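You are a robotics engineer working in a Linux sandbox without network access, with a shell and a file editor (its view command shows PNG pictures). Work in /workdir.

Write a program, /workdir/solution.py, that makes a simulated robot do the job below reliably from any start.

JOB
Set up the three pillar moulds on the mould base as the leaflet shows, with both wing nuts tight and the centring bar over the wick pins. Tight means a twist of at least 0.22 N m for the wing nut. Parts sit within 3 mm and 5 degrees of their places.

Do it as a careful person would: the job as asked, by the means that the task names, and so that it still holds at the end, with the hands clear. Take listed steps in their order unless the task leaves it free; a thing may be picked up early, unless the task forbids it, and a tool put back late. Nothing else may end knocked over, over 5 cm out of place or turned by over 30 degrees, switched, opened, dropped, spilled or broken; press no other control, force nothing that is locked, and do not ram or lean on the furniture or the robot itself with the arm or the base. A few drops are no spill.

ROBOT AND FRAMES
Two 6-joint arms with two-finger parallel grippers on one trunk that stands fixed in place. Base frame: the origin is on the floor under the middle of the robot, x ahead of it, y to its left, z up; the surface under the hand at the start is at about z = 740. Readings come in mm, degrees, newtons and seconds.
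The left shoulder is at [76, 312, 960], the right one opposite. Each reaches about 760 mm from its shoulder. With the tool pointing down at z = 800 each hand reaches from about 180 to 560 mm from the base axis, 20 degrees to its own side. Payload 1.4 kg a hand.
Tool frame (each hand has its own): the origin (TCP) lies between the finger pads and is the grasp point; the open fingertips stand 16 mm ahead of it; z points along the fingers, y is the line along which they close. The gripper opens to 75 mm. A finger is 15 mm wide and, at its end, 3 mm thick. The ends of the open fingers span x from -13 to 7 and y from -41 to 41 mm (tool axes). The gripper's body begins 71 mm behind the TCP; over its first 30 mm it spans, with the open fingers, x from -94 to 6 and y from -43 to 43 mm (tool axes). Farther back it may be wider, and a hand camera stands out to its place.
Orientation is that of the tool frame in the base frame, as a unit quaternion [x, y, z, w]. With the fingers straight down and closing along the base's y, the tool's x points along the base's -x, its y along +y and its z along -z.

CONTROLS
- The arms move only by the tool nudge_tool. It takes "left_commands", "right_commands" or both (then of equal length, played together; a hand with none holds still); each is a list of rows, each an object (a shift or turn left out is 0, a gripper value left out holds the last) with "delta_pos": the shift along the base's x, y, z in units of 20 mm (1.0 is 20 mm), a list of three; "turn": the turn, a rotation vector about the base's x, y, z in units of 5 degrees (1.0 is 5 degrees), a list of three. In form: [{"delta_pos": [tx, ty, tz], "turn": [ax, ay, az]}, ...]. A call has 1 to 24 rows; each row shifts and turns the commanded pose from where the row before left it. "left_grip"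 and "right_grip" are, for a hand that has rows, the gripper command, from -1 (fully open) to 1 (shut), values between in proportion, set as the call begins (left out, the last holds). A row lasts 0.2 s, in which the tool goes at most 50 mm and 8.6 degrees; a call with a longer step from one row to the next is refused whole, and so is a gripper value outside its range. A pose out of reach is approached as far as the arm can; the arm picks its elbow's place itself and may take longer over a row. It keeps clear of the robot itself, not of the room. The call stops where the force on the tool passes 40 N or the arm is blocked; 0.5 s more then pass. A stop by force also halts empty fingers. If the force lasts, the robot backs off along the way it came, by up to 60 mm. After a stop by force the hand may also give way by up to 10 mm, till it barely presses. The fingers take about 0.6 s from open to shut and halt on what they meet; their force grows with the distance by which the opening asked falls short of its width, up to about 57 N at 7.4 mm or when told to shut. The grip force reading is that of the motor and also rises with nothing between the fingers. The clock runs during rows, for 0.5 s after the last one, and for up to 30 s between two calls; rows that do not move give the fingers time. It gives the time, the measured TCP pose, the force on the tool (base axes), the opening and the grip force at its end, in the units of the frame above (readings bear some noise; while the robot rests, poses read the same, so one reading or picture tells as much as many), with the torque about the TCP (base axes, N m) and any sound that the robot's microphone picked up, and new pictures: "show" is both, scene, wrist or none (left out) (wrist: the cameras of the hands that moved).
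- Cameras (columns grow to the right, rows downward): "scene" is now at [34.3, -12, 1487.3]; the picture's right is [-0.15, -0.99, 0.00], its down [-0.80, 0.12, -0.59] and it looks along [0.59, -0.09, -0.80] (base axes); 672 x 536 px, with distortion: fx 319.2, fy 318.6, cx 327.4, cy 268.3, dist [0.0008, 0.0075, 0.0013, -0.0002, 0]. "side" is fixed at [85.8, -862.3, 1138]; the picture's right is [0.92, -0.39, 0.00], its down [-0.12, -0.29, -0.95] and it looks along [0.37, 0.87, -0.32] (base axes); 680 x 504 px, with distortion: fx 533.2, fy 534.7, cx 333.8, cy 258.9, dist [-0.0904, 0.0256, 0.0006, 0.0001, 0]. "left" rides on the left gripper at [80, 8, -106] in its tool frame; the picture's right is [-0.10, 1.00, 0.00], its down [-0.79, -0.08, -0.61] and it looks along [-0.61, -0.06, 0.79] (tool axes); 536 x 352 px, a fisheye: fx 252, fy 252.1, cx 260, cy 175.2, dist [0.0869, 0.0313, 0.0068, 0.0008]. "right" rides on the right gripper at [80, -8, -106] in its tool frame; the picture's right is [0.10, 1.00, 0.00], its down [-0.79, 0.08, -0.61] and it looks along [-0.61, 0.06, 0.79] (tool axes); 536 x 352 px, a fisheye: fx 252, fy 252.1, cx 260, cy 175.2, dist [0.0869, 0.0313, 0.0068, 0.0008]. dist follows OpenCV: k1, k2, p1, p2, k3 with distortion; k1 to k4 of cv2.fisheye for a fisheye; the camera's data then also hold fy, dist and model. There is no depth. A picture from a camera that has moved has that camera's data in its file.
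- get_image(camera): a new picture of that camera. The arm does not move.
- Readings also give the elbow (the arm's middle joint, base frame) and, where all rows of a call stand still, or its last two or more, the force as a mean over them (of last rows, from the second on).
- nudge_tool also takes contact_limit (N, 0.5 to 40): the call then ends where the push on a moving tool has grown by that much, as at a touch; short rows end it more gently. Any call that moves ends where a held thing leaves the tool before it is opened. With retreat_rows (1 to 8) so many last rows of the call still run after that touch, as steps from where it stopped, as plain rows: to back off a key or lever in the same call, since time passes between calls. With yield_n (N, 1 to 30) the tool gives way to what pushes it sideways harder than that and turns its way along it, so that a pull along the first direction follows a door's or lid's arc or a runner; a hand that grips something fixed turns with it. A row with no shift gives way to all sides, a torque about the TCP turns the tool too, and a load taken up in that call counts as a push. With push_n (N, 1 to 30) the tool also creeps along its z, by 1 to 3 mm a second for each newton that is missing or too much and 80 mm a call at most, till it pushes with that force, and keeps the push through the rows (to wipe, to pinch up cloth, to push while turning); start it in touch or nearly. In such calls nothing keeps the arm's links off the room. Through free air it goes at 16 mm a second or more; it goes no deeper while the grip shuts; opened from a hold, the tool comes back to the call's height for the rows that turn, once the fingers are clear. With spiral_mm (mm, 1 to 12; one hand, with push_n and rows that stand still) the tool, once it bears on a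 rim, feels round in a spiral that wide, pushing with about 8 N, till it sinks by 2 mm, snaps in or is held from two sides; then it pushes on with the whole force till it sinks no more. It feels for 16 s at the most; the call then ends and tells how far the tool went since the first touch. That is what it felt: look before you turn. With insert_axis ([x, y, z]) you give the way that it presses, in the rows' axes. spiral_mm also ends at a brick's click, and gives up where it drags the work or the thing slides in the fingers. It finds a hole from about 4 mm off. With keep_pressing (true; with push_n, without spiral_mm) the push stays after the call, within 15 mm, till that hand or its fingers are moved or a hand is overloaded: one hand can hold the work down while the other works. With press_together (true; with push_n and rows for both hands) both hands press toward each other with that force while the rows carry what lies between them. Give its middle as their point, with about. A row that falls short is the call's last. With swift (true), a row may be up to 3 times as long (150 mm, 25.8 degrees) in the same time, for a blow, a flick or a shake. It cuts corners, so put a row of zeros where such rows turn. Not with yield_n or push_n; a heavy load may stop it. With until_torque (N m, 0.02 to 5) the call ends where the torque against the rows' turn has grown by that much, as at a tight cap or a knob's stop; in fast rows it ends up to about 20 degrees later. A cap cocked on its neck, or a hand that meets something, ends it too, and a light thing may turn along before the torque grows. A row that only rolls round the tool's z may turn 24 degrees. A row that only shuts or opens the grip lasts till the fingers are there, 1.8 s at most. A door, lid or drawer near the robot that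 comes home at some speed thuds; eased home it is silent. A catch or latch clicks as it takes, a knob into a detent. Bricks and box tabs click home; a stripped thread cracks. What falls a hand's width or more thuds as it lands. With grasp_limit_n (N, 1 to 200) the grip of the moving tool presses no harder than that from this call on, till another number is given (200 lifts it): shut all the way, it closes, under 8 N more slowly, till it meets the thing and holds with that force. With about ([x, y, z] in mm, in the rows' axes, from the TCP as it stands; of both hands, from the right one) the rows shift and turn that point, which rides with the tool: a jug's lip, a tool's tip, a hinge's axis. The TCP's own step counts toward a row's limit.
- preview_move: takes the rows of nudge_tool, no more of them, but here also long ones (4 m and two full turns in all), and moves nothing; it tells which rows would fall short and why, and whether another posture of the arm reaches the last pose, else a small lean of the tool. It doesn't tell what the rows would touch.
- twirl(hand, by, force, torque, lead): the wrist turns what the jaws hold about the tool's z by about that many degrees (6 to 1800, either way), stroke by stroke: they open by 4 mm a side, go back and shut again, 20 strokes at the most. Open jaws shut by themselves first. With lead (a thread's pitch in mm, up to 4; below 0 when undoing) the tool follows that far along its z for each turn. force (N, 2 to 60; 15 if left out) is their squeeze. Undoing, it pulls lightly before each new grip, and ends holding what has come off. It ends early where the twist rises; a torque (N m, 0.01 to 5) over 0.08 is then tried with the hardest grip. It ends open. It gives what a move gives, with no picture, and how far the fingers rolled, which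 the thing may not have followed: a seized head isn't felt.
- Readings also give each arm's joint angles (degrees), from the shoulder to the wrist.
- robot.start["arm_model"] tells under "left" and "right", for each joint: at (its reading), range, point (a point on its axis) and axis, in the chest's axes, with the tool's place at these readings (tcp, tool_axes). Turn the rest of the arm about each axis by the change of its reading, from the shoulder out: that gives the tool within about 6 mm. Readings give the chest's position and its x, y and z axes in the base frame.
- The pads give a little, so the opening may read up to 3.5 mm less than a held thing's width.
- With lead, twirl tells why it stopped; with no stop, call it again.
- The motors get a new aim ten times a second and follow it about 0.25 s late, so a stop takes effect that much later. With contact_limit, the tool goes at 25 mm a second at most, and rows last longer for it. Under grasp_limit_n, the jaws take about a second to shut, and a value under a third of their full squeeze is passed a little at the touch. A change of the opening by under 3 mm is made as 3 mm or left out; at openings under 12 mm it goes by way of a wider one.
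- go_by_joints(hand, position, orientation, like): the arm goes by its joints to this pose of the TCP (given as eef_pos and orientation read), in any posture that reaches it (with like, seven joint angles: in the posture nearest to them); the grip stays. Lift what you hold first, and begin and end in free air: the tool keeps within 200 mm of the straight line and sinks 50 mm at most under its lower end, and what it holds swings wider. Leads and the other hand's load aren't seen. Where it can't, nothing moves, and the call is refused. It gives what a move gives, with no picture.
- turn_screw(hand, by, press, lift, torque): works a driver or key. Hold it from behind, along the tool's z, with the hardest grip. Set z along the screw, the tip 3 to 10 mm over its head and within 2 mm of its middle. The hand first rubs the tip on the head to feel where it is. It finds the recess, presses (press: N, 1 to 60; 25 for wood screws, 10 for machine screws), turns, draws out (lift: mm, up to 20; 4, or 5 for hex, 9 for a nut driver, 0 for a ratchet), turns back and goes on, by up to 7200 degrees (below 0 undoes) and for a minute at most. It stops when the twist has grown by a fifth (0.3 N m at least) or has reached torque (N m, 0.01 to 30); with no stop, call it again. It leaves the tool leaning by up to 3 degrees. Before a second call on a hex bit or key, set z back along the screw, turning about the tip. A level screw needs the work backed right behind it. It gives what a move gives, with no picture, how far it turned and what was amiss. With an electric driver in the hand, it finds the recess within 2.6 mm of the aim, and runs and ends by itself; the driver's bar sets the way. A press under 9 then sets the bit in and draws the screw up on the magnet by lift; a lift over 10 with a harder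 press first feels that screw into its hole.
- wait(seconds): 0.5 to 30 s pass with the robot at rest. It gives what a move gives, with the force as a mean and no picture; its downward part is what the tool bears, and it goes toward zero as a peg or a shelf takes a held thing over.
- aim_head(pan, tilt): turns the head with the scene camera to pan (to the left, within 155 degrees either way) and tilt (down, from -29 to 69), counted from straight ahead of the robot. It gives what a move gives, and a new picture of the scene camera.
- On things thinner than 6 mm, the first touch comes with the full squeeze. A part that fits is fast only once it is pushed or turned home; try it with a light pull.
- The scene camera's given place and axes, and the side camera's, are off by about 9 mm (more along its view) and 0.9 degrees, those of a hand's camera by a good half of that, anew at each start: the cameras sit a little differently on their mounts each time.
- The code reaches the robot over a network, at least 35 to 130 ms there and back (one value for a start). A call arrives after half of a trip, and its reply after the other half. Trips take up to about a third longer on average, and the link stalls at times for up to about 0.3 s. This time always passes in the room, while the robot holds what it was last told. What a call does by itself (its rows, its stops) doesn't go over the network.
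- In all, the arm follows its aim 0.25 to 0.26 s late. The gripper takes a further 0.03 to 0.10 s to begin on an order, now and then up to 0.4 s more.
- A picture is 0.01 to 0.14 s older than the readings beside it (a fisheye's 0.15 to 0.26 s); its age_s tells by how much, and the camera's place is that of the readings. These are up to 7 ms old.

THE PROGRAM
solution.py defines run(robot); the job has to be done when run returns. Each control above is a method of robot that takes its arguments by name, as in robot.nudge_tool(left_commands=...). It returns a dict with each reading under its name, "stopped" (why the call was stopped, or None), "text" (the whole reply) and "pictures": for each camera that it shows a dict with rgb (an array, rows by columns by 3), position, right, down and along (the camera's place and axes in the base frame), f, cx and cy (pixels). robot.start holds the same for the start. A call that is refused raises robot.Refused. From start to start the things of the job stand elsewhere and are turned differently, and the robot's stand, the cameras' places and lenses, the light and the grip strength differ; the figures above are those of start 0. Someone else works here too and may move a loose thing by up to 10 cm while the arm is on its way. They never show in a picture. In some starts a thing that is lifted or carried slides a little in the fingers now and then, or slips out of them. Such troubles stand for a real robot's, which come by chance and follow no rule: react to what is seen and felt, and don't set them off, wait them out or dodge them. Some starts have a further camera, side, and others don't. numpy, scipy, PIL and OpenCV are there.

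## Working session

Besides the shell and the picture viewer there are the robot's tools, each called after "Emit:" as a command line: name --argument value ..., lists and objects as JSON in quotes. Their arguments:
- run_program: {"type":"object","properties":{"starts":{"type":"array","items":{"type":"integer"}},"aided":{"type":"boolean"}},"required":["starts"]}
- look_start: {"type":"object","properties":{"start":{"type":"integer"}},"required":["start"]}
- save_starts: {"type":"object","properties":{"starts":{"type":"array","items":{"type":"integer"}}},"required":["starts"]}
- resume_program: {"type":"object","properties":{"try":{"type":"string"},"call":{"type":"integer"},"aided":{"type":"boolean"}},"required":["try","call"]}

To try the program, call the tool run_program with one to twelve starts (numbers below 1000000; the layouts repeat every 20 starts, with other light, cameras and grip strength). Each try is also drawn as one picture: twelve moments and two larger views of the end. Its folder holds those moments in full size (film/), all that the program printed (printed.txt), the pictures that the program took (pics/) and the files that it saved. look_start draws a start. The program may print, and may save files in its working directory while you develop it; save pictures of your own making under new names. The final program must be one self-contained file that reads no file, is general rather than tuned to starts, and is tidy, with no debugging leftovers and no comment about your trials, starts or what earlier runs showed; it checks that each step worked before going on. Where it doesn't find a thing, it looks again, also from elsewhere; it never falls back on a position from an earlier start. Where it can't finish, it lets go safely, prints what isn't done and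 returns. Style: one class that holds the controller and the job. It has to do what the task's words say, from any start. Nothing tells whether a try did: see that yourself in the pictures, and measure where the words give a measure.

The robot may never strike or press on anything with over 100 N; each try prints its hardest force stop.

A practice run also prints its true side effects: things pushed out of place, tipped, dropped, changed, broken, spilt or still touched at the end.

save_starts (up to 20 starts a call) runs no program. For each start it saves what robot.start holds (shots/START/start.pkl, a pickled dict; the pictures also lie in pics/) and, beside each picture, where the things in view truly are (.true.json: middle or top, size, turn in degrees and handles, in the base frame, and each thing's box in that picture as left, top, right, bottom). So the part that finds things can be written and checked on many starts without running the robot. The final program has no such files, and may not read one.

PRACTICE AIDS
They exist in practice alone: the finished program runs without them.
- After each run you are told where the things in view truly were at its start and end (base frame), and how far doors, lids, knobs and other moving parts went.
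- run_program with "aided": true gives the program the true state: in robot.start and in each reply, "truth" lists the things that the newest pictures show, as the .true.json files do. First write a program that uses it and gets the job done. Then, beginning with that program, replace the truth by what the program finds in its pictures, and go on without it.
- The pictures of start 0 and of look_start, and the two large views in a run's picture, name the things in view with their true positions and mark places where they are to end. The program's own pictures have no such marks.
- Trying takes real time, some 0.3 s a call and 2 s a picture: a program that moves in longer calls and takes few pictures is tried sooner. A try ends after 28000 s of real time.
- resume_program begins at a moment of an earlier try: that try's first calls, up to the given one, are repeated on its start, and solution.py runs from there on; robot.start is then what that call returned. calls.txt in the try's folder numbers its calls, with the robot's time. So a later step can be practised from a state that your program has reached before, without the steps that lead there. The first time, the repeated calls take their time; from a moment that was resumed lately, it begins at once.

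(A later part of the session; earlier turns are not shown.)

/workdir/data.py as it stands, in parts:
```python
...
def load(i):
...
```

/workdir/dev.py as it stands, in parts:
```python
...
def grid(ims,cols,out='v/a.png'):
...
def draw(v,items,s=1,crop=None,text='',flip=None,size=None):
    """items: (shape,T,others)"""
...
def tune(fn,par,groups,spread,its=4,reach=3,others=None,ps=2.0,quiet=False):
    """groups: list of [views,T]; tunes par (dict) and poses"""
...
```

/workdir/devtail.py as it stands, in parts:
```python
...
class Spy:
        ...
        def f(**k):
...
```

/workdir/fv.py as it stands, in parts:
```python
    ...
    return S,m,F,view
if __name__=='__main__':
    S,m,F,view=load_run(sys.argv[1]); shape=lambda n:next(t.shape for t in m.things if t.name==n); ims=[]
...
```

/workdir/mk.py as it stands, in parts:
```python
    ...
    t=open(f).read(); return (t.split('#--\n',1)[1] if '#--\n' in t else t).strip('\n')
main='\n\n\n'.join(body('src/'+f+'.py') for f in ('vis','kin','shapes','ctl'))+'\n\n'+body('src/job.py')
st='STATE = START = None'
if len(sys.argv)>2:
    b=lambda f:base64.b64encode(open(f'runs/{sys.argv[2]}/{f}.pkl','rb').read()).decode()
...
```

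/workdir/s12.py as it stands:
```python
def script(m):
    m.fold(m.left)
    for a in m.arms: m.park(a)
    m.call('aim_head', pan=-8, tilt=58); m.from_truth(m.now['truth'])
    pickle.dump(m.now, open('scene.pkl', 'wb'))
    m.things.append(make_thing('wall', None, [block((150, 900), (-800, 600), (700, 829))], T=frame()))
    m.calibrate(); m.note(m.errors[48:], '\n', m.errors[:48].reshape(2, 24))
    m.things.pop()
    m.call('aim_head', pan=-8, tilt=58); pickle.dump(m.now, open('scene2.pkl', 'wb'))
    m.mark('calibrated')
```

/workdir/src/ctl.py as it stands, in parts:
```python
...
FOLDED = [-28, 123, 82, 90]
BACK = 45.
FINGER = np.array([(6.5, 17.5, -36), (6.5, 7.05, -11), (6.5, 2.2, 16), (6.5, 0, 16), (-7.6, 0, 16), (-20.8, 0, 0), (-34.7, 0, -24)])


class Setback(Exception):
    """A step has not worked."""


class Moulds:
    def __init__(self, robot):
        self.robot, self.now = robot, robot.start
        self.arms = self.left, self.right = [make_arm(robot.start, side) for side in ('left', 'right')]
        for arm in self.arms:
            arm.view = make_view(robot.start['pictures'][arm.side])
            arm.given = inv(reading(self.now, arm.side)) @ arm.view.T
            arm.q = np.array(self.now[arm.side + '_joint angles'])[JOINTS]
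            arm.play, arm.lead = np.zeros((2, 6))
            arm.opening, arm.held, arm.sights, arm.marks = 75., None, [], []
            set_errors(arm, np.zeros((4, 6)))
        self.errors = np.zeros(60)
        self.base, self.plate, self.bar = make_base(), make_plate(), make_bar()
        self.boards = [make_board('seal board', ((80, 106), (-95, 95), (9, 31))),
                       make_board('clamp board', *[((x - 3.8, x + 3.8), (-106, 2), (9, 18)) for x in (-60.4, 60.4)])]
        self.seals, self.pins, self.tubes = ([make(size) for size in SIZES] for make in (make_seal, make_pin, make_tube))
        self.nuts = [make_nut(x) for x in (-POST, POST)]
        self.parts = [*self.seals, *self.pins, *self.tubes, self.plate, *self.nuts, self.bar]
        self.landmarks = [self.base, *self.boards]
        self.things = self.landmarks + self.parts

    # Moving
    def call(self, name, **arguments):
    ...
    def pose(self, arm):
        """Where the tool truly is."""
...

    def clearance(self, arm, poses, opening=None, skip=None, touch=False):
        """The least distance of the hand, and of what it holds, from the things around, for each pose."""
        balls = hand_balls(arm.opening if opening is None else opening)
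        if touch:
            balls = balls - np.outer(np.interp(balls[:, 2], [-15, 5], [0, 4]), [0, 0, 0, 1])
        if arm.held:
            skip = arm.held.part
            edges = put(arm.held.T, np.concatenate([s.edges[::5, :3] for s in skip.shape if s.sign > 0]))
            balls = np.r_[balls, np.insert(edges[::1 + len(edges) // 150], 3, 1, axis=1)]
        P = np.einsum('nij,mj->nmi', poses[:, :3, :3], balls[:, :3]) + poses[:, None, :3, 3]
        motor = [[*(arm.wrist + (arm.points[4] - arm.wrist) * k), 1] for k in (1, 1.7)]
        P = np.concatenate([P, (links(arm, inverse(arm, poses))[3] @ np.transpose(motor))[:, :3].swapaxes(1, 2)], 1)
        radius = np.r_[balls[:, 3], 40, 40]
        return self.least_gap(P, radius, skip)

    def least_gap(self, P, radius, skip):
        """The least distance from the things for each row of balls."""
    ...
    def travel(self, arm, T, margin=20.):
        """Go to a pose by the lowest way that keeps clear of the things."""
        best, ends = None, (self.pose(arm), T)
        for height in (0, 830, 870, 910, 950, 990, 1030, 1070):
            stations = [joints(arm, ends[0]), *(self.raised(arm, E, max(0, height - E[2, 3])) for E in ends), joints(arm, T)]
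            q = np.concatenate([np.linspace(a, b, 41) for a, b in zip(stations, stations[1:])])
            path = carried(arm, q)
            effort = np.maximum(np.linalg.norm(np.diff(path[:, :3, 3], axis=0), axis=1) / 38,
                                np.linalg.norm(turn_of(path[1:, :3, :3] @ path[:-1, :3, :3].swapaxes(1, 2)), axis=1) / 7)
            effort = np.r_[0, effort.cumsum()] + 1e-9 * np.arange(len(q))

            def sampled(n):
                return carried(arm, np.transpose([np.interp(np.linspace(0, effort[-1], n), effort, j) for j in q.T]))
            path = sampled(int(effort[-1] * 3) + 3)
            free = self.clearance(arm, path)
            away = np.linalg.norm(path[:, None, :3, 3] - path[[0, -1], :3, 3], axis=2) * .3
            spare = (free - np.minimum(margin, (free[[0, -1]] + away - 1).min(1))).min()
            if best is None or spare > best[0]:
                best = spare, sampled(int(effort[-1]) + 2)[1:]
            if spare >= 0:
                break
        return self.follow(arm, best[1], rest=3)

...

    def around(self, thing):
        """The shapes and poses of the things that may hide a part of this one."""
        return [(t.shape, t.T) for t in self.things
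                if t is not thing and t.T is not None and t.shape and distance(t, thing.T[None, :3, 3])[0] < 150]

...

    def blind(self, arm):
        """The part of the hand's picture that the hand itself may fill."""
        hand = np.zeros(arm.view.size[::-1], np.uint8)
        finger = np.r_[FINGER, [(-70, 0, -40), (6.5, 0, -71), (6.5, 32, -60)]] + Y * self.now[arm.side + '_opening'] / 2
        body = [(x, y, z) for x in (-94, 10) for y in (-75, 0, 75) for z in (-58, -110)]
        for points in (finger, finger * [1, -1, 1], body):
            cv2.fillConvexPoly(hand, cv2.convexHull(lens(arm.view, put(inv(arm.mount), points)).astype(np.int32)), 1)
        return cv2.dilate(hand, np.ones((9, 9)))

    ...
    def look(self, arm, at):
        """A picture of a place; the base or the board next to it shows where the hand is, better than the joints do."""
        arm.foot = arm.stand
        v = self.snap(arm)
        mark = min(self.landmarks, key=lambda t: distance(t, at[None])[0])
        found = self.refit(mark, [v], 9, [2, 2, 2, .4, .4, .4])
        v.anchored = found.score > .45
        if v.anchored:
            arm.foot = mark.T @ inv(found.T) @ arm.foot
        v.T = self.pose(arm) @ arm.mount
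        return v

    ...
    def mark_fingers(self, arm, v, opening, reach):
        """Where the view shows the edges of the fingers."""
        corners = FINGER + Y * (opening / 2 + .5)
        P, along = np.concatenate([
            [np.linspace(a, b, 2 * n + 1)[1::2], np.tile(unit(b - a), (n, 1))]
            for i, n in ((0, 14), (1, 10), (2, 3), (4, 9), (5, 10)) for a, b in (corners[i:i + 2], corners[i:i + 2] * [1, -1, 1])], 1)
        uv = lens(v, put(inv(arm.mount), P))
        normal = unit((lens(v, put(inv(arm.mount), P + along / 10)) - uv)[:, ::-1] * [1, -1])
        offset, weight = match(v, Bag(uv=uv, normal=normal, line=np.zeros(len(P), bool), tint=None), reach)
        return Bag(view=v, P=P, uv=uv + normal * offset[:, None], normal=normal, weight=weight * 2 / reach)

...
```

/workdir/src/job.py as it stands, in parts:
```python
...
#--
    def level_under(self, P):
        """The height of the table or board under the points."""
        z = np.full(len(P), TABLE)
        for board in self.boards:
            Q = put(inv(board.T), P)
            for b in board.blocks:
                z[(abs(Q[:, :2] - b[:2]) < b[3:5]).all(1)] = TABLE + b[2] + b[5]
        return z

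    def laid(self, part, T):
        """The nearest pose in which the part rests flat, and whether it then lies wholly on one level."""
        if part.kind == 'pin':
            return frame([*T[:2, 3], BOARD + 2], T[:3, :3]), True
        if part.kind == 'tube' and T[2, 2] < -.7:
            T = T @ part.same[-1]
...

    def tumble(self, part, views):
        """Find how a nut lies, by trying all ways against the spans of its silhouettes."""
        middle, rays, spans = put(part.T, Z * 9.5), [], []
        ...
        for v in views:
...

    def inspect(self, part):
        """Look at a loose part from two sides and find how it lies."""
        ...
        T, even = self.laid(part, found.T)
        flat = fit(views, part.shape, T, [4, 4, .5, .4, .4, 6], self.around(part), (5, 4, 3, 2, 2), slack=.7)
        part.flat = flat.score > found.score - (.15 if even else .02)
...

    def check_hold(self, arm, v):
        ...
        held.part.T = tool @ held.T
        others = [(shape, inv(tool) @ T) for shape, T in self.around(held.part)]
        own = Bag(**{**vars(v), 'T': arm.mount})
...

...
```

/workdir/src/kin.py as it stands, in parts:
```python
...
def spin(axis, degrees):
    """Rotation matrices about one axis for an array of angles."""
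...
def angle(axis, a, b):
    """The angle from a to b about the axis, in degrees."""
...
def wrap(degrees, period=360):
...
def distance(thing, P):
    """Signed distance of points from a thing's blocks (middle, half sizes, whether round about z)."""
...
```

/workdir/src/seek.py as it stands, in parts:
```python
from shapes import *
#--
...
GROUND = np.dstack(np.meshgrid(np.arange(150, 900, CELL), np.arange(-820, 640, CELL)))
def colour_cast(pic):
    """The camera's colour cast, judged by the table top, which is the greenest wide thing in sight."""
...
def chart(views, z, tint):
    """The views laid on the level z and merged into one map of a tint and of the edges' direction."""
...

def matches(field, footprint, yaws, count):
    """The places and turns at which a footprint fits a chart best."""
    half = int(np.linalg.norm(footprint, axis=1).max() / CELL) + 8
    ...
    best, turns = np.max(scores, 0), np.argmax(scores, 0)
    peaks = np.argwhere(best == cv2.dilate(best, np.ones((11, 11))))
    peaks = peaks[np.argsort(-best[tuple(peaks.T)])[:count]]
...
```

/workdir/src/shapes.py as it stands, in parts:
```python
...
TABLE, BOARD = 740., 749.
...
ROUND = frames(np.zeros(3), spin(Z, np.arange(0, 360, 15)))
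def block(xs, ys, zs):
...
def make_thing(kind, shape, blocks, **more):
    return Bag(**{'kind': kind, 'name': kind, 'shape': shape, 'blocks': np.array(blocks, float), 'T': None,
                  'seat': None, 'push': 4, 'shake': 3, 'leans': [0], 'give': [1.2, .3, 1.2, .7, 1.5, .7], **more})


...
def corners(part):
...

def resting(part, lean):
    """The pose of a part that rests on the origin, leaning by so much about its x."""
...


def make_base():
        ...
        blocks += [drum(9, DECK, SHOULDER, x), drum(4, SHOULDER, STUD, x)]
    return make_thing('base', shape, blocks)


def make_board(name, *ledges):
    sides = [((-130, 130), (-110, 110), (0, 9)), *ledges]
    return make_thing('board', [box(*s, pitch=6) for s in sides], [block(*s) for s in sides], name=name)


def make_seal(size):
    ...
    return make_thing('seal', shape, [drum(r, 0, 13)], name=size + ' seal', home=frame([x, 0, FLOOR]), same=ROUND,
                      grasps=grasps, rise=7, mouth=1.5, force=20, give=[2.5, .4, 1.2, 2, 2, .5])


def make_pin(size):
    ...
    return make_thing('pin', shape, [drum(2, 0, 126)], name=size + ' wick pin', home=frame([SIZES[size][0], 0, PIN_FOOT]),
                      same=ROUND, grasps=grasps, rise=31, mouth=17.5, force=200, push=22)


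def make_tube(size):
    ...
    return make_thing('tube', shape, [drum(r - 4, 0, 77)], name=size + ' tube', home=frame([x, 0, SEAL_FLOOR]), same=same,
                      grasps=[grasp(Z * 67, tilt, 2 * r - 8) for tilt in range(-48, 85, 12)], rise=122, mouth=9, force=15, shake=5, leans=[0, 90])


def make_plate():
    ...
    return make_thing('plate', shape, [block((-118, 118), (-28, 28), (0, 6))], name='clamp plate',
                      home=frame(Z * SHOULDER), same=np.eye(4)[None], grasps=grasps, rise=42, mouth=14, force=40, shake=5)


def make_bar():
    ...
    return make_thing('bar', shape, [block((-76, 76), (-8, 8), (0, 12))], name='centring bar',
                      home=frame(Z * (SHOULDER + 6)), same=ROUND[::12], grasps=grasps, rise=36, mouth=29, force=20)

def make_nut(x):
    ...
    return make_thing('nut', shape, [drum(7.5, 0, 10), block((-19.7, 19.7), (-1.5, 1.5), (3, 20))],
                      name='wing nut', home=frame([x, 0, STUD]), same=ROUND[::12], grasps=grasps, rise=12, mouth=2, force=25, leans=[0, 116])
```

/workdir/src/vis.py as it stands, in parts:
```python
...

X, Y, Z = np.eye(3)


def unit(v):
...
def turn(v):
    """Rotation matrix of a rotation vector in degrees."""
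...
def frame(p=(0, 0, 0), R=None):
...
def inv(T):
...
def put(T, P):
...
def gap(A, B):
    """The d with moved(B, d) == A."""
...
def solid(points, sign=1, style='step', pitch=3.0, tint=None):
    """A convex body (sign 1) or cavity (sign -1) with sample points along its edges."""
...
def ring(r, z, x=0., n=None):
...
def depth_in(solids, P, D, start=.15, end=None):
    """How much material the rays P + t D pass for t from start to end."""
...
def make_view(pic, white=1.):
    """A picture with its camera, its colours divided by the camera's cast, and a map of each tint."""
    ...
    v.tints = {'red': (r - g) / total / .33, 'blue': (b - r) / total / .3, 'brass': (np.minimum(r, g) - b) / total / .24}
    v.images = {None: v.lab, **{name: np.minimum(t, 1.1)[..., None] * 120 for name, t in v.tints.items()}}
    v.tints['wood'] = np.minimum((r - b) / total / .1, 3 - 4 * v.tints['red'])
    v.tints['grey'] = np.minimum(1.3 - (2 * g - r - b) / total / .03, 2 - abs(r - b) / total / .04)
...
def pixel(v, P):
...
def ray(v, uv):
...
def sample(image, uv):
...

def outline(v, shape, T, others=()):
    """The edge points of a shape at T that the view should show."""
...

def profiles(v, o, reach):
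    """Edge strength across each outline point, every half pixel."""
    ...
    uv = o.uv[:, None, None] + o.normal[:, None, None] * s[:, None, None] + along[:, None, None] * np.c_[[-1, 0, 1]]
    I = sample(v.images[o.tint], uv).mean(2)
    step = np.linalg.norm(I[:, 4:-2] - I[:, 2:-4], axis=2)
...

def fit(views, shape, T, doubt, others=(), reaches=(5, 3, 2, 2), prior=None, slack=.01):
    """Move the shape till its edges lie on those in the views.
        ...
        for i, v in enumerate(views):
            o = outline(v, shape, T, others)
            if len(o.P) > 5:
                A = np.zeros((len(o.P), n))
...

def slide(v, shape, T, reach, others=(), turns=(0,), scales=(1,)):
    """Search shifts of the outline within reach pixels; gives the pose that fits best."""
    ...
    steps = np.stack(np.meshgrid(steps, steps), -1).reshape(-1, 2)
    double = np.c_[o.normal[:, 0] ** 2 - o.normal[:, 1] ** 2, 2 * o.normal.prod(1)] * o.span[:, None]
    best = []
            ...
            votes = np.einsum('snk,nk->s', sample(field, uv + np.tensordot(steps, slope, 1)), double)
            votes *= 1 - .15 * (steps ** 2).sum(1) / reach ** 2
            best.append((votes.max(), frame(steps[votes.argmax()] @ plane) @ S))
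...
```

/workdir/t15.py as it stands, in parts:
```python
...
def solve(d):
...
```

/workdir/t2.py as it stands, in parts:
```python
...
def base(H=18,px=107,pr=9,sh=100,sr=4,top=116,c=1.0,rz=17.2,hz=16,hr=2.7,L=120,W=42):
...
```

```bash
cd /workdir && cat > d2.py <<'EOF'
from data import *
from seek import *
from dev import grid,draw,tune
import time
rect=lambda a,b:np.array([(x,y) for x in(-a/2,a/2) for y in(-b/2,b/2)])
def leaf(w=210,d=134,h=265): return [solid([(x+t,y,z) for x,z in ((0,0),(d,h)) for t in (0,2) for y in (-w,w)],pitch=8,style='limb')]
def tray(a=160,b=112,h=45,k=12): return [solid([(x*(a-e),y*(b-e),z) for e,z in ((k,0),(0,h)) for x in (-1,1) for y in (-1,1)],pitch=8,style='limb')]
G=[];H=[];ims=[]
for i in range(20):
    D=load(i); g=lambda n:[t for t in D['truth'] if t['name']==n]
    p=D['scene']['pictures']['scene']; v=make_view(p,colour_cast(p))
    b=matches(chart([v],758,'grey'),rect(240,84),np.arange(0,180,4),1)[0][1]; off=b[:2,3]-g('mould base')[0]['centre'][:2]
    L=g('mould leaflet')[0]; Lt=frame([*(L['centre'][:2]+off),740],turn(Z*(L['yaw']+90)))@frame(-96.5*X)
    M=matches(chart([v],740,'grey'),np.array([(0,-210),(0,210),(60,-215),(60,215)]),np.arange(-21,22,3),8)
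    F=[fit([v],leaf(),slide(v,leaf(),frame(Z*740)@T,9),[15,15,10,1,1,4],reaches=(6,5,3,2,2)) for s,T in M]
    k=np.argmax([f.score*min(1,f.seen/400) for f in F]); print(i,'leaf',k,np.round([m[0]*100 for m in M[:4]]),np.sort([round(f.score*100) for f in F])[::-1][:4],round(F[k].seen),gap(F[k].T,Lt))
    G.append([[v],F[k].T])
    v.tints['full']=np.maximum(v.tints['grey'],v.tints['red']*2)
    M=matches(chart([v],775,'full'),rect(320,225),np.arange(-12,13,3),6)
    F2=[fit([v],tray(),frame(Z*740)@T,[15,15,3,1,1,4],reaches=(6,5,3,2,2)) for s,T in M]
    k2=np.argmax([f.score*min(1,f.seen/200) for f in F2]); print('   tray',k2,np.round([m[0]*100 for m in M[:4]]),np.sort([round(f.score*100) for f in F2])[::-1][:4],round(F2[k2].seen),F2[k2].T[:2,3]-off-g('clamp board')[0]['centre'][:2],round(angle(Z,X,F2[k2].T[:3,0])))
    H.append([[v],F2[k2].T])
    if i<4: ims.append(draw(v,[(leaf(),F[k].T),(tray(),F2[k2].T)],s=1.2))
grid(ims,2)
print(tune(leaf,dict(w=210,d=134,h=265),G,[15,15,3,1,1,4],reach=4,ps=8,quiet=True))
print(tune(tray,dict(a=160,b=112,h=45,k=12),H,[15,15,3,1,1,4],reach=4,ps=8,quiet=True))
EOF
python d2.py
```

```text
0 leaf 3 [94. 93. 92. 91.] [54 52 48 48] 653 [-404.   -78.3    2.6   -0.1    0.4   -2.8]
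   tray 1 [84. 83. 82. 79.] [60 59 57 53] 409 [-40.5   2.3] 0
1 leaf 6 [101.  99.  99.  99.] [45 41 40 39] 621 [-438.4   35.8   -6.5    0.3   -1.5   -8.3]
   tray 3 [94. 84. 80. 74.] [54 53 51 51] 387 [23.6  7.5] 0
2 leaf 3 [91. 87. 87. 87.] [46 43 41 40] 569 [-415.   233.   -15.7    0.9   -2.3   -0.8]
   tray 1 [75. 74. 61. 61.] [52 47 44 41] 277 [ 229.3 -210.8] -2
3 leaf 0 [93. 88. 87. 87.] [44 43 41 40] 534 [-434.9   51.8    9.9    0.1    0.8  -15.7]
   tray 2 [85. 69. 67. 63.] [50 48 47 46] 258 [ 230.8 -203.1] -1
4 leaf 5 [89. 89. 86. 86.] [46 42 42 41] 701 [-390.6  414.8   -1.1   -0.5    1.7   -8.1]
   tray 4 [81. 79. 79. 77.] [60 56 56 53] 415 [-43.3   0.9] -1
5 leaf 2 [111. 111. 110. 109.] [39 38 37 36] 540 [-411.6 -150.5    8.1    0.3    0.7    0.7]
   tray 0 [82. 77. 73. 71.] [49 49 49 48] 353 [-36.7 234.3] 0
6 leaf 2 [80. 76. 75. 73.] [50 50 49 49] 521 [-389.8  209.     5.1   -0.7    0.6   -9.7]
   tray 4 [81. 75. 68. 66.] [60 55 50 49] 252 [ 251.4 -218.9] -1
7 leaf 0 [80. 71. 60. 58.] [93 93 59 52] 574 [-7.6  1.4 20.4  0.4  3.2 -0. ]
   tray 4 [88. 80. 74. 71.] [56 56 53 48] 460 [-21.8 543.5] -1
8 leaf 0 [83. 58. 58. 58.] [68 67 56 42] 528 [18.5  9.8 14.6 -0.6 -1.9 -1.7]
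   tray 0 [85. 82. 81. 80.] [60 60 50 46] 306 [374.5 462.2] 12
9 leaf 5 [100. 100.  89.  84.] [46 45 44 42] 651 [-404.    82.8    0.8    0.1    0.2  -15.8]
   tray 2 [81. 77. 76. 73.] [55 54 45 35] 412 [-41.  149.4] 1
10 leaf 2 [86. 82. 81. 80.] [47 46 45 44] 668 [-405.4  116.     5.7   -1.8    2.3   -6.4]
   tray 2 [102.  92.  83.  67.] [63 62 55 55] 381 [26.4  2.4] 1
11 leaf 7 [104. 101.  98.  97.] [47 40 39 35] 633 [-364.3 -130.   -19.8   -0.8   -1.5   -2.8]
   tray 0 [86. 86. 82. 80.] [64 63 58 55] 413 [-45.5   7.2] -1
12 leaf 5 [92. 89. 89. 89.] [51 44 43 42] 539 [-389.9  429.7  -16.4    3.1   -1.7   12. ]
   tray 0 [79. 77. 72. 71.] [46 43 42 39] 331 [-28.8 240.1] 0
13 leaf 0 [82. 68. 67. 64.] [92 92 92 26] 490 [ 1.2 -8.2 -3.4  0.7  3.6  0.4]
   tray 2 [83. 73. 73. 72.] [54 50 48 47] 387 [17.9  6. ] -1
14 leaf 2 [86. 86. 86. 85.] [94 42 42 41] 519 [-0.8 -1.7  3.1  0.2  3.1  1.2]
   tray 5 [88. 82. 79. 75.] [54 50 49 49] 385 [21.7  8. ] 0
15 leaf 7 [103.  96.  93.  85.] [47 46 46 42] 591 [-410.8 -272.6  -19.3   -1.    -2.6    3.5]
   tray 4 [76. 75. 69. 68.] [48 47 47 44] 421 [-29.8 544.1] 0
16 leaf 3 [90. 88. 88. 86.] [91 57 55 50] 520 [-0.5  4.6  0.8  0.8  3.3  1.8]
   tray 2 [80. 74. 73. 73.] [55 52 50 48] 398 [23.8  8.9] 0
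17 leaf 5 [99. 96. 94. 89.] [55 47 44 42] 535 [-413.    -4.1  -26.     0.3   -3.     0.6]
   tray 1 [78. 73. 71. 71.] [50 49 46 44] 279 [ 240.1 -211.3] -1
18 leaf 2 [93. 92. 89. 88.] [93 50 49 49] 515 [ 8.6 -2.3 -9.7  0.6  3.   0.5]
   tray 2 [81. 79. 76. 74.] [48 46 44 42] 301 [339.9 286. ] 6
19 leaf 1 [90. 82. 82. 82.] [92 45 44 44] 561 [-3.7 -1.   7.4 -0.2  3.5 -1.4]
   tray 0 [86. 78. 78. 75.] [56 47 47 46] 343 [ 229.3 -215.9] -3
0.640 {'w': 209.02, 'd': 132.65, 'h': 266.86}
{'w': np.float64(209.01757971009633), 'd': np.float64(132.65067139830688), 'h': np.float64(266.86332619974604)}
0.596 {'a': 163.67, 'b': 113.78, 'h': 34.33, 'k': 11.32}
{'a': np.float64(163.67005599339956), 'b': np.float64(113.78428785401933), 'h': np.float64(34.32994408472407), 'k': np.float64(11.31610086572893)}
```

View /workdir/v/a.png

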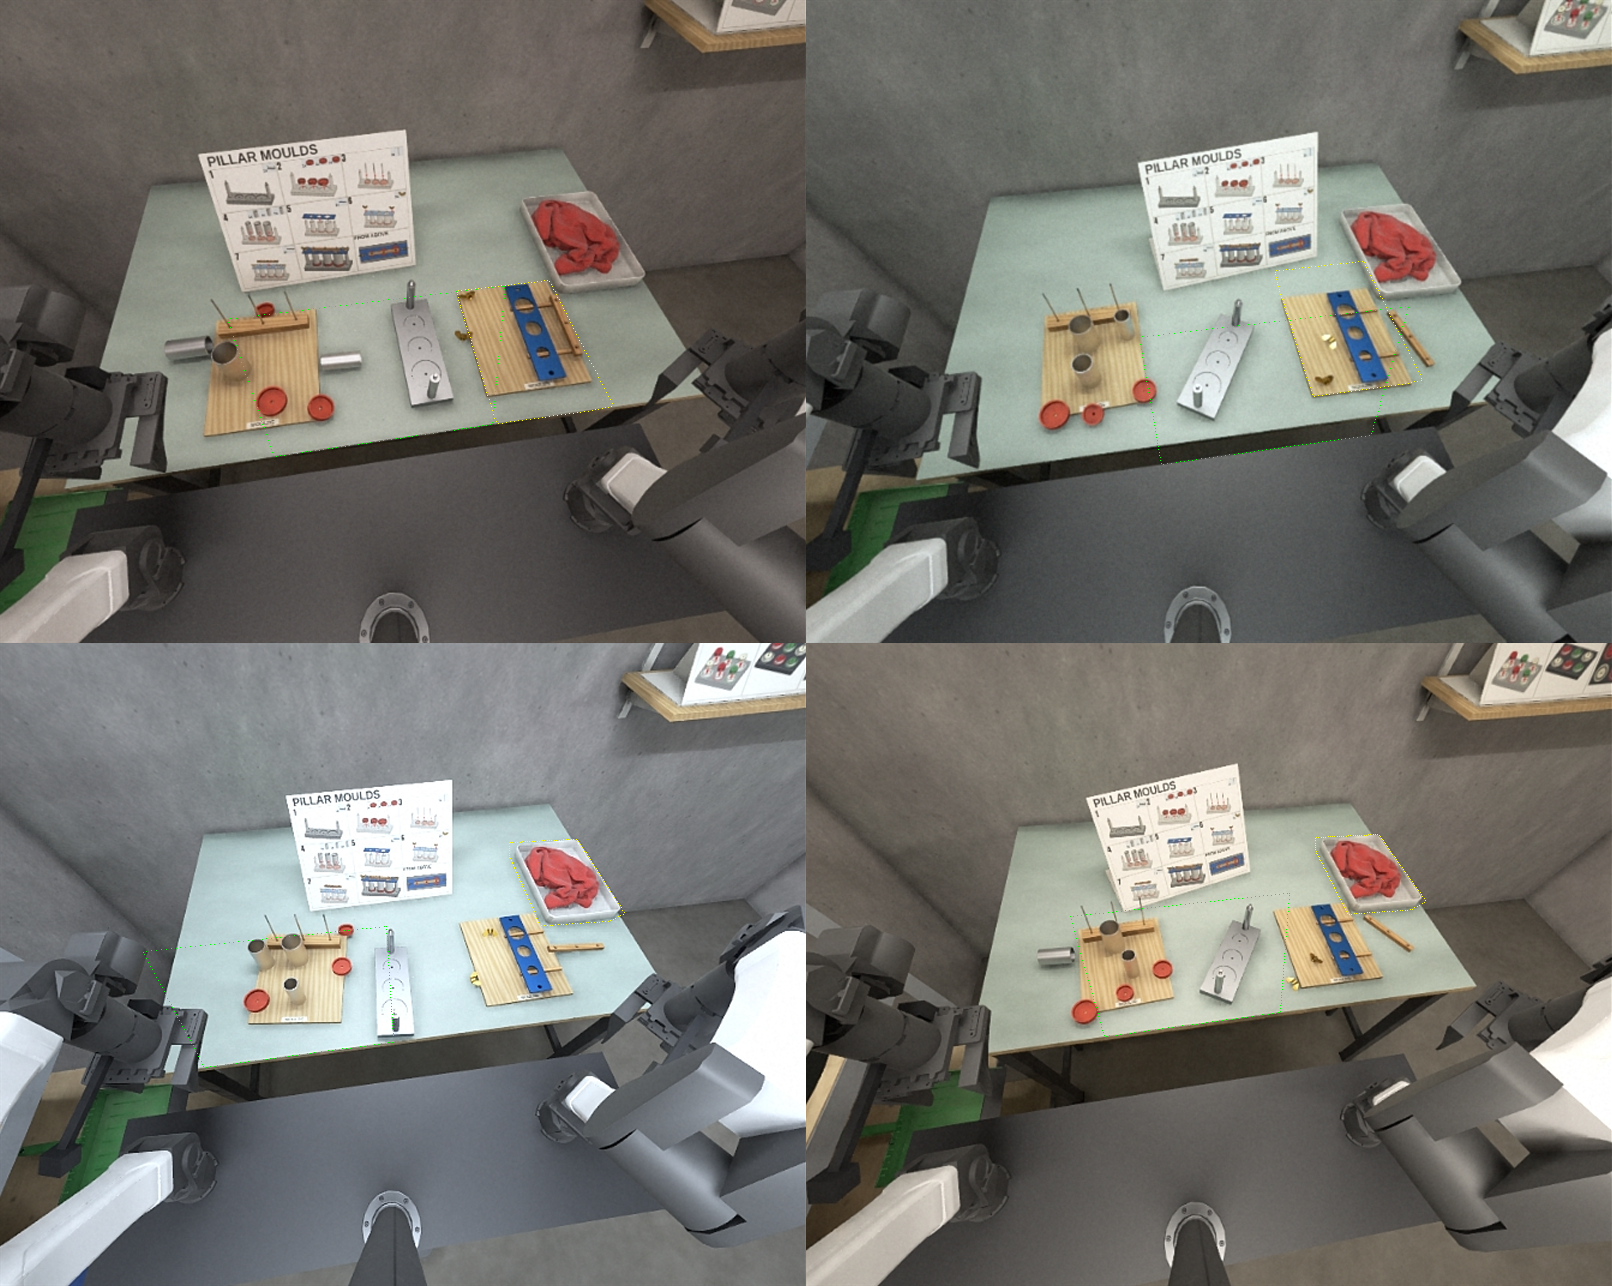

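```bash
cd /workdir && python - <<'EOF'
s=open('src/vis.py').read()
def rep(a,b,n=1):
    global s
    assert s.count(a)>=1,a
    s=s.replace(a,b) if n==0 else s.replace(a,b,n)
rep("X, Y, Z = np.eye(3)\n","X, Y, Z = np.eye(3)\nCHANNELS = {None: [1, 1, 1, 0, 0, 0], 'red': np.eye(6)[3], 'blue': np.eye(6)[4], 'brass': np.eye(6)[5]}\n")
rep("    v.images = {None: v.lab, **{name: np.minimum(t, 1.1)[..., None] * 120 for name, t in v.tints.items()}}\n","    v.channels = np.dstack([v.lab, *(np.minimum(t, 1.1) * 120 for t in v.tints.values())])\n")
a=s.index('def outline'); b=s.index('def profiles')
s=s[:a]+'''def edges_seen(v, shape, T, bodies):
    """The edge points of a shape at T that the view should show; of a tinted shape only its silhouette."""
    eye = put(inv(T), v.T[:3, 3])
    rows = []
    for s in shape:
        if s.style:
            e = s.edges
            d = eye - e[:, :3]
            limb = (d * e[:, 6:9]).sum(1) * (d * e[:, 9:12]).sum(1) < 0
            sharp = (e[:, 6:9] * e[:, 9:12]).sum(1) < .8
            keep = limb if s.tint or s.style == 'limb' else sharp | (limb & (s.sign > 0))
            if s.style in ('line', 'top'):
                keep = e[:, 2] > s.points[:, 2].max() - .01
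            e = e[keep]
            rows.append(np.c_[put(T, e[:, :3]), e[:, 3:6] @ T[:3, :3].T, e[:, 12], np.tile([s.style == 'line', *CHANNELS[s.tint]], (len(e), 1))])
    e = np.concatenate(rows)
    uv = pixel(v, e[:, :3])
    ok = ((uv > 3) & (uv < v.size - 4)).all(1)
    ok[ok] = v.free[tuple(uv[ok, ::-1].round().astype(int).T)] > 0
    for body, at in bodies:
        Q = put(inv(at), e[ok, :3])
        D = put(inv(at), v.T[:3, 3]) - Q
        start = -300 if body is shape and shape[0].tint else .15
        ok[ok] = depth_in(body, Q, unit(D), start, np.linalg.norm(D, axis=1)) < .3
    return e[ok]


def outline(v, shape, T, others=(), mates=()):
    """What the view should show of a shape at T and of the mates that are fixed to it, with the others in the way."""
    bodies = [(shape, T), *((mate, T @ at) for mate, at in mates)]
    e = np.concatenate([edges_seen(v, *body, [*bodies, *others]) for body in bodies])
    uv = pixel(v, e[:, :3])
    along = pixel(v, e[:, :3] + .1 * e[:, 3:6]) - uv
    return Bag(P=put(inv(T), e[:, :3]), uv=uv, normal=unit(along[:, ::-1] * [1, -1]), line=e[:, 7] > 0, channels=e[:, 8:],
               span=np.minimum(np.linalg.norm(along, axis=1) * 10 * e[:, 6], 6))


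'''+s[b:]
rep("I = sample(v.images[o.tint], uv).mean(2)","I = sample(v.channels, uv).mean(2) * o.channels[:, None]")
rep("reaches=(5, 3, 2, 2), prior=None, slack=.01):","reaches=(5, 3, 2, 2), prior=None, slack=.01, mates=()):")
rep("            o = outline(v, shape, T, others)\n            if len(o.P) > 5","            o = outline(v, shape, T, others, mates)\n            if len(o.P) > 5")
rep("turns=(0,), scales=(1,)):","turns=(0,), scales=(1,), mates=()):")
rep("    o = outline(v, shape, T, others)\n    if len(o.P) < 6","    o = outline(v, shape, T, others, mates)\n    if len(o.P) < 6")
rep("    votes *= 1 - .15","    votes *= 1 - .15")
rep("    double = np.c_[o.normal[:, 0] ** 2 - o.normal[:, 1] ** 2, 2 * o.normal.prod(1)] * o.span[:, None]","    double = np.c_[o.normal[:, 0] ** 2 - o.normal[:, 1] ** 2, 2 * o.normal.prod(1)] * o.span[:, None]")
open('src/vis.py','w').write(s)

s=open('src/shapes.py').read()
rep("'seat': None, 'push': 4,","'seat': None, 'footprint': None, 'push': 4,")
rep("return make_thing('base', shape, blocks)","return make_thing('base', shape, blocks, looks=[(0, 14, 'grey', range(0, 180, 4))])")
rep("""[block(*s) for s in sides], name=name)
""","""[block(*s) for s in sides], name=name,
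                      looks=[(0, 5, 'wood', range(-15, 16, 3))])


def make_leaflet():
    sheet = solid([(x + t, y, z) for x, z in ((0, 0), (147, 258)) for t in (0, 2) for y in (-210, 210)], pitch=8, style='limb')
    steps = [block((z * .57 - 10, 200), (-215, 215), (z, z + 30)) for z in range(0, 260, 30)]
    return make_thing('leaflet', [sheet], steps, footprint=[(x, y) for x in (0, 60) for y in (-212, 212)],
                      looks=[(0, -4, 'grey', range(-24, 25, 3))])


def make_tray():
    rim = solid([(x * (164 - e), y * (114 - e), z) for e, z in ((11, 0), (0, 35)) for x in (-1, 1) for y in (-1, 1)], pitch=8, style='limb')
    return make_thing('tray', [rim], [block((-168, 168), (-118, 118), (0, 40)), block((-130, 130), (-95, 95), (0, 65))],
                      footprint=ring(1, 0)[:, :2] * [130, 90], looks=[(0, 30, 'red', range(-8, 9, 4))])
""")
rep("give=[2.5, .4, 1.2, 2, 2, .5])","give=[2.5, .4, 1.2, 2, 2, .5], looks=[(0, 13, 'red', [0])])")
rep("force=200, push=22)","force=200, push=22,\n                      looks=[(90, 2, 'grey', range(0, 180, 3))])")
rep("leans=[0, 90])","leans=[0, 90],\n                      looks=[(0, 84, 'shade', [0]), (90, r - 6, 'grey', range(0, 180, 10)), (50, 35, 'grey', range(0, 360, 20))])")
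rep("force=40, shake=5)","force=40, shake=5,\n                      looks=[(0, 18, 'blue', range(0, 180, 3))])")
rep("mouth=29, force=20)","mouth=29, force=20,\n                      looks=[(0, z, 'wood', range(0, 180, 3)) for z in (10, 24)])")
rep("leans=[0, 116])","leans=[0, 116],\n                      footprint=ring(12, 0)[:, :2], looks=[(0, 8, 'brass', [0])])")
open('src/shapes.py','w').write(s)

s=open('src/seek.py').read()
rep("def matches(field, footprint, yaws, count):\n    \"\"\"The places and turns at which a footprint fits a chart best.\"\"\"","def matches(field, footprint, yaws, zone, count):\n    \"\"\"The places in a zone, with their turns, at which a footprint fits a chart best.\"\"\"")
rep("np.argwhere(best == cv2.dilate(best, np.ones((11, 11))))","np.argwhere(zone & (best > .25) & (best == cv2.dilate(best, np.ones((11, 11)))))")
open('src/seek.py','w').write(s)

s=open('src/ctl.py').read()
rep("from shapes import *","from seek import *")
rep('''

class Setback(Exception):
    """A step has not worked."""

''','''Setback = RuntimeError

''')
rep("            arm.view = make_view(robot.start['pictures'][arm.side])\n","            arm.cast = colour_cast(robot.start['pictures'][arm.side])\n            arm.view = make_view(robot.start['pictures'][arm.side], arm.cast)\n")
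rep("        self.errors = np.zeros(60)\n","        self.errors, self.floor = np.zeros(60), TABLE\n")
rep("        self.things = self.landmarks + self.parts\n","""        self.furniture = [make_leaflet(), make_tray()]
        self.shelf = make_thing('shelf', None, [block((-900, -60), (350, 1200), (0, 800))])
        self.trunk = make_thing('trunk', None, [block((-200, 150), (-500, 500), (800, 890))], T=frame())
        self.things = [*self.landmarks, *self.parts, *self.furniture, self.shelf, self.trunk]
""")
rep("    def clearance(self, arm, poses, opening=None, skip=None, touch=False):","    def clearance(self, arm, poses, opening=None, skip=None, touch=False, floor=TABLE):")
rep("        return self.least_gap(P, radius, skip)\n","        return np.minimum(self.least_gap(P, radius, skip), (P[..., 2] - radius).min(1) - np.maximum(floor, self.floor))\n")
rep("""            free = self.clearance(arm, path)
            away = np.linalg.norm(path[:, None, :3, 3] - path[[0, -1], :3, 3], axis=2) * .3
""","""            away = path[:, None, :3, 3] - path[[0, -1], :3, 3]
            free = self.clearance(arm, path, floor=np.where(np.linalg.norm(away[..., :2], axis=2).min(1) > 80, TALL - 15, TABLE))
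            away = np.linalg.norm(away, axis=2) * .3
""")
rep("BACK = 45.\n","BACK, TALL = 45., BOARD + 80\n")
a=s.index('    def around'); b=s.index('    def blind')
s=s[:a]+'''    def around(self, thing, T, skip=()):
        """The shapes and poses of the things that may hide a part of this one at T."""
        return [(t.shape, t.T) for t in self.things if t is not thing and t.T is not None and t.shape
                and all(t is not s for s in skip) and distance(t, T[None, :3, 3])[0] < 150]

    def refit(self, thing, views, reach, doubt, slack=.01, mates=()):
        """Find a thing near its pose; mates are things that are fixed to it."""
        others, mates = self.around(thing, thing.T, mates), [(t.shape, inv(thing.T) @ t.T) for t in mates]
        T = slide(views[-1], thing.shape, thing.T, reach, others, mates=mates)
        return max((fit(views, thing.shape, start, doubt, others, prior=thing.T, slack=slack, mates=mates) for start in (T, thing.T)),
                   key=lambda f: f.score - .004 * ((gap(f.T, thing.T) / doubt) ** 2).sum())

'''+s[b:]
rep("['pictures'][arm.side])\n        v.T = self.pose(arm) @ arm.mount\n","['pictures'][arm.side], arm.cast)\n        v.T = self.pose(arm) @ arm.mount\n        if arm.held:\n            arm.held.part.T = self.pose(arm) @ arm.held.T\n")
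rep("""        found = self.refit(mark, [v], 9, [2, 2, 2, .4, .4, .4])
""","""        mates = [p for p in [*self.seals, self.plate] if p.seat is not None and mark is self.base]
        found = self.refit(mark, [v], 9, [2, 2, 2, .4, .4, .4], mates=mates)
""")
rep("Bag(uv=uv, normal=normal, line=np.zeros(len(P), bool), tint=None)","Bag(uv=uv, normal=normal, line=np.zeros(len(P), bool), channels=np.array([CHANNELS[None]]))")
open('src/ctl.py','w').write(s)
EOF
cat > src/find.py <<'EOF'
from ctl import *
#--
    # Finding

    def level_under(self, P):
        """The height of the table, board or base under the points."""
        z = np.full(len(P), TABLE)
        for mark in self.landmarks:
            if mark.T is not None:
                Q = put(inv(mark.T), P)
                for b in mark.blocks[mark.blocks[:, 6] == 0]:
                    z[(abs(Q[:, :2] - b[:2]) < b[3:5]).all(1)] = TABLE + b[2] + b[5]
        return z

    def laid(self, part, T):
        """The nearest pose in which the part rests flat, and whether it then lies wholly on one level."""
        if part.kind == 'pin' and abs(T[2, 2]) > .8:
            return frame([*T[:2, 3], BOARD + 2], T[:3, :3]), True
        if part.kind == 'tube' and T[2, 2] < -.7:
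            T = T @ part.same[-1]
        lean = min(part.leans, key=lambda a: abs(np.degrees(np.arccos(T[2, 2])) - a))
        way = np.cross(Z, T[:3, 2]) if lean else T[:3, 0]
        if lean and part.kind == 'nut':
            way = T[:3, 0] * np.sign(T[:3, 0] @ way)
        flat = frame(R=spin(Z, angle(Z, X, way))) @ resting(part, lean)
        flat = frame((middle_of(part, T) - middle_of(part, flat)) * [1, 1, 0]) @ flat
        levels = self.level_under(put(flat, np.concatenate([s.edges[:, :3] for s in part.shape])))
        return frame(Z * levels.max()) @ flat, np.ptp(levels) < 1

    def tumble(self, part, middle, views):
        """Find how a nut lies, by trying all ways against the spans of its silhouettes."""
        ways, sightings = ring(1, 0, n=16)[:, :2].T, []
        for v in views:
            _, labels, _, centres = cv2.connectedComponentsWithStats((v.tints['brass'] > .66).astype(np.uint8))
            scale = v.f[0] / np.linalg.norm(v.T[:3, 3] - middle)
            near = np.linalg.norm(centres - pixel(v, middle), axis=1) < 20 * scale
            uv = np.argwhere(np.isin(labels, 1 + np.flatnonzero(near[1:])))[:, ::-1]
            if len(uv) > 60 * scale ** 2:
                sightings.append((v, (uv @ ways).max(0) + .5))
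        if len(sightings) < 2:
            return Bag(T=frame(middle), score=0., seen=0.)
        across = [np.eye(3) - np.outer(*[ray(v, ways @ span / 8)] * 2) for v, span in sightings]
        middle = np.linalg.solve(sum(across) + np.eye(3) / 1e3, sum(a @ v.T[:3, 3] for a, (v, _) in zip(across, sightings)) + middle / 1e3)
        R = Rotation.random(4000, random_state=1).as_matrix()
        points = np.concatenate([s.points[::1 + len(s.points) // 20] for s in part.shape])
        centre = points[(points @ R[:, 0].T).argmax(0)].mean(0)
        points = (points - centre) @ R.swapaxes(1, 2) + middle
        misses = [(pixel(v, points) @ ways).max(1) - span for v, span in sightings]
        cost = sum(((m - m @ ways.T @ ways / 8) ** 2).mean(1) for m in misses)
        return max((fit(views, part.shape, frame(middle, R[i]) @ frame(-centre), [3, 3, 3, 15, 15, 15], reaches=(4, 3, 3, 2, 2), slack=.5)
                    for i in np.argsort(cost)[:8]), key=lambda f: f.score)

    def candidate(self, thing, T, views):
        """Fit a thing whose footprint has been seen at T."""
        if thing.kind == 'nut':
            return self.tumble(thing, T[:3, 3] + (BOARD + 4) * Z, views)
        T = frame(TABLE * Z) @ T
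        if all(thing is not part for part in self.parts):
            return fit(views, thing.shape, slide(views[0], thing.shape, T, 9), [20, 20, .1, .1, .1, 4], reaches=(6, 5, 3, 2, 2), prior=T)
        T[2, 3] += self.level_under(middle_of(thing, T)[None])[0] - TABLE + 9 * (thing.kind == 'plate')
        starts = [T, T @ ROUND[12]] if thing.kind == 'plate' else [T]
        return max((fit(views, thing.shape, S, [6, 6, 6, 10, 10, 10], self.around(thing, S), (6, 4, 3, 2, 2), slack=.7) for S in starts),
                   key=lambda f: f.score)

    def search(self, things, views, zone):
        """Find things of one kind in a zone of the table, by their footprints first and then by their edges."""
        found, first = [], things[0]
        for k, (_, height, tint, _) in enumerate(first.looks):
            field = chart(views, TABLE + 4 + height, tint)
            for thing in things[:1] if first.kind in ('nut', 'pin') else things:
                lean, _, _, yaws = thing.looks[k]
                rest = resting(thing, lean) if thing.footprint is None else frame()
                footprint = put(rest, corners(thing))[:, :2] if thing.footprint is None else np.array(thing.footprint, float)
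                for likeness, T in matches(field, footprint, yaws, zone, len(things) + 3):
                    f = self.candidate(thing, T @ rest, views)
                    f.worth = f.score * min(1, f.seen / 60) + .15 * min(likeness, 1.4)
                    found += [(f, t) for t in things if t.name == thing.name or t.kind == 'pin']
        self.found = found
        for f, thing in sorted(found, key=lambda pair: -pair[0].worth):
            taken = any(t.T is not None and distance(t, middle_of(thing, f.T)[None])[0] < (0 if t.kind == 'board' else 4)
                        for t in self.things if t.kind != 'board' or t.kind != thing.kind)
            if thing.T is None and f.worth > .6 and not taken:
                thing.T, thing.worth = f.T, f.worth

    def find_bench(self):
        """Find the base, the boards and what stands behind them with the head's camera."""
        x, y = np.moveaxis(GROUND, 2, 0)
        for pan, tilt in (-8, 58), (-25, 52), (12, 52), (-8, 45):
            self.call('aim_head', pan=pan, tilt=tilt)
            picture = self.now['pictures']['scene']
            views = [make_view(picture, colour_cast(picture))]
            if self.base.T is None:
                self.search([self.base], views, x < 700)
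            if self.base.T is not None:
                ahead, left = self.base.T[:2, 3]
                for thing, zone in zip(self.boards + self.furniture, (y > left + 100, y < left - 100, x > ahead + 90, x > ahead + 90)):
                    if thing.T is None:
                        self.search([thing], views, zone)
            if all(t.T is not None for t in self.landmarks + self.furniture):
                break
        if any(t.T is None for t in self.landmarks):
            raise Setback('the base and the boards are not all in sight')
        for t in self.landmarks:
            t.T = frame([*t.T[:2, 3], TABLE], spin(Z, angle(Z, X, t.T[:3, 0])))
        self.shelf.T = frame(self.boards[0].T[:3, 3])
        self.rack_pins()

    def rack_pins(self):
        for pin, y in zip(self.pins, (-69.5, 0, 69.5)):
            pin.T = self.boards[0].T @ frame([91.5, y, 11])

    def search_parts(self, views, middle):
        zone = np.linalg.norm(GROUND - middle[:2], axis=2) < 330
        for kind in ('plate', 'seal', 'nut', 'tube', 'bar', 'pin'):
            lost = [p for p in self.parts if p.kind == kind and p.T is None]
            if lost:
                self.search(lost, views, zone)
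EOF
python - <<'EOF'
s=open('/workdir/src/shapes.py').read()
s=s.replace('''def resting(part, lean):''','''def middle_of(part, T):
    return put(T, Z * np.ptp(corners(part)[:, 2]) / 2)


def resting(part, lean):''')
s=s.replace("force=200, push=22,\n","force=200, push=22, leans=[0, 90],\n")
open('/workdir/src/shapes.py','w').write(s)
s=open('/workdir/src/job.py').read()
a=s.index('    def level_under'); b=s.index('    def inspect')
s=s[:a]+s[b:]
s=s.replace('self.around(part)','self.around(part, T)').replace('self.around(held.part)','self.around(held.part, held.part.T)')
open('/workdir/src/job.py','w').write(s)
s=open('/workdir/mk.py').read()
s=s.replace("('vis','kin','shapes','ctl'))+'\\n\\n'+body('src/job.py')","('vis','kin','shapes','seek','ctl'))+'\\n\\n'+body('src/find.py')+'\\n\\n'+body('src/job.py')+'\\n'\nopen('core.py','w').write(main)\nmain+=''")
open('/workdir/mk.py','w').write(s)
EOF
python mk.py s12.py && cat > d3.py <<'EOF'
from data import *
import core as C
from core import *
import time
class R:
    def __init__(s,D): s.D=D; s.start=D['start']; s.n=0
    def aim_head(s,**k): s.n+=1; return s.D['scene']
def bench(i):
    D=load(i); m=Moulds(R(D)); t=time.time(); m.find_bench(); return D,m,time.time()-t
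if __name__=='__main__':
  for i in map(int,sys.argv[1:]):
    D,m,t=bench(i); g=lambda n:[t for t in D['truth'] if t['name']==n][0]
    out=[]
    for th,n,o in zip(m.landmarks+m.furniture,('mould base','seal board','clamp board','mould leaflet','clamp board'),(0,0,0,96.5,0)):
        out.append(n+' lost' if th.T is None else f"{th.kind} {th.worth:.2f} {(put(th.T,o*X)[:2]-g(n)['centre'][:2]).round().astype(int)} {int(wrap(angle(Z,X,th.T[:3,0])-g(n)['yaw'],90))}")
    print(i,m.robot.n,round(t),*out,sep=' | ')
EOF
(python d3.py 0 1 2 3 4 5 6 7 8 9 > tmp/a.txt 2>&1 &  python d3.py 10 11 12 13 14 15 16 17 18 19 > tmp/b.txt 2>&1; wait); cat tmp/a.txt tmp/b.txt
```

```text
0 | 4 | 6 | base 0.90 [ 2 -1] 0 | board 0.94 [0 3] 0 | board 0.86 [ 4 -2] 0 | leaflet 0.79 [25 13] 0 | clamp board lost
1 | 4 | 6 | base 0.91 [-10   1] 0 | board 0.65 [-15  -3] 0 | board 0.86 [-12   4] 0 | leaflet 0.93 [-13   0] 0 | clamp board lost
2 | 4 | 5 | base 0.89 [11 -1] 0 | board 0.73 [11 -2] 0 | board 0.89 [10  3] 0 | leaflet 1.03 [12 -3] 0 | clamp board lost
3 | 1 | 4 | base 0.96 [ 1 14] 1 | board 0.73 [ 2 22] 0 | board 0.98 [ 0 15] 0 | leaflet 0.60 [21 20] -4 | tray 0.61 [ 224 -194] 2
4 | 4 | 6 | base 0.87 [4 9] 0 | board 0.85 [ 2 12] 0 | board 0.83 [4 1] 0 | leaflet 0.73 [31 -6] 0 | clamp board lost
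5 | 4 | 6 | base 0.98 [-9 12] 0 | board 0.77 [-10  12] 0 | board 0.85 [-12  14] 0 | leaflet 0.85 [-5 11] -1 | clamp board lost
6 | 4 | 6 | base 0.91 [18  4] 0 | board 0.79 [17  8] 0 | board 0.88 [21  0] 0 | leaflet 0.74 [52 -9] 0 | clamp board lost
7 | 4 | 6 | base 0.88 [7 3] 0 | board 0.92 [7 6] 0 | board 0.93 [8 1] 0 | leaflet 0.72 [15  9] 0 | clamp board lost
8 | 1 | 4 | base 0.84 [-5 -9] 0 | board 0.82 [-4 -1] 0 | board 0.74 [ -8 -17] 0 | leaflet 0.72 [28  5] 0 | tray 0.65 [ 234 -245] -1
9 | 4 | 8 | base 0.90 [11 -4] 0 | board 0.87 [ 9 -2] 0 | board 0.85 [14 -6] 0 | mould leaflet lost | clamp board lost
10 | 1 | 4 | base 0.74 [15  8] 0 | board 0.75 [15 12] 1 | board 0.64 [24  0] 0 | leaflet 0.73 [67 22] 1 | tray 0.68 [ 276 -233] 0
11 | 4 | 8 | base 1.04 [-5  0] 0 | board 0.86 [-3  6] -1 | board 0.99 [-9 -1] 0 | mould leaflet lost | clamp board lost
12 | 4 | 5 | base 0.91 [-24   1] 0 | board 0.72 [-29  -1] 0 | board 0.81 [-23   7] 0 | leaflet 0.71 [-31   8] 1 | clamp board lost
13 | 4 | 6 | base 1.01 [ 4 -4] -1 | board 0.76 [ 2 -8] 0 | board 0.80 [ 1 -1] 0 | leaflet 0.90 [  1 -10] 0 | clamp board lost
14 | 4 | 6 | base 0.90 [-3 -1] 0 | board 0.81 [-8 -3] 0 | board 0.94 [-4  1] 0 | leaflet 1.01 [-1 -1] 0 | clamp board lost
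15 | 4 | 6 | base 0.79 [-20   3] 0 | board 0.78 [-23   1] 0 | board 0.72 [-25  12] 0 | leaflet 0.79 [-25  -3] 0 | clamp board lost
16 | 4 | 6 | base 0.99 [1 7] 0 | board 0.83 [-6  7] 0 | board 0.81 [ 2 10] 0 | leaflet 0.99 [ 2 12] 0 | clamp board lost
17 | 4 | 6 | base 0.88 [ 3 -7] 0 | board 0.74 [ -3 -11] 0 | board 0.88 [ 5 -6] 0 | leaflet 0.98 [ 3 -5] 1 | clamp board lost
18 | 4 | 6 | base 0.85 [-1 -3] 0 | board 0.67 [ -5 -11] 1 | board 0.75 [-1  2] 0 | leaflet 0.68 [-7 -6] 0 | clamp board lost
19 | 4 | 6 | base 1.04 [7 2] 0 | board 0.89 [8 1] 0 | board 1.00 [2 2] 0 | leaflet 0.78 [ 8 -2] 0 | clamp board lost
```

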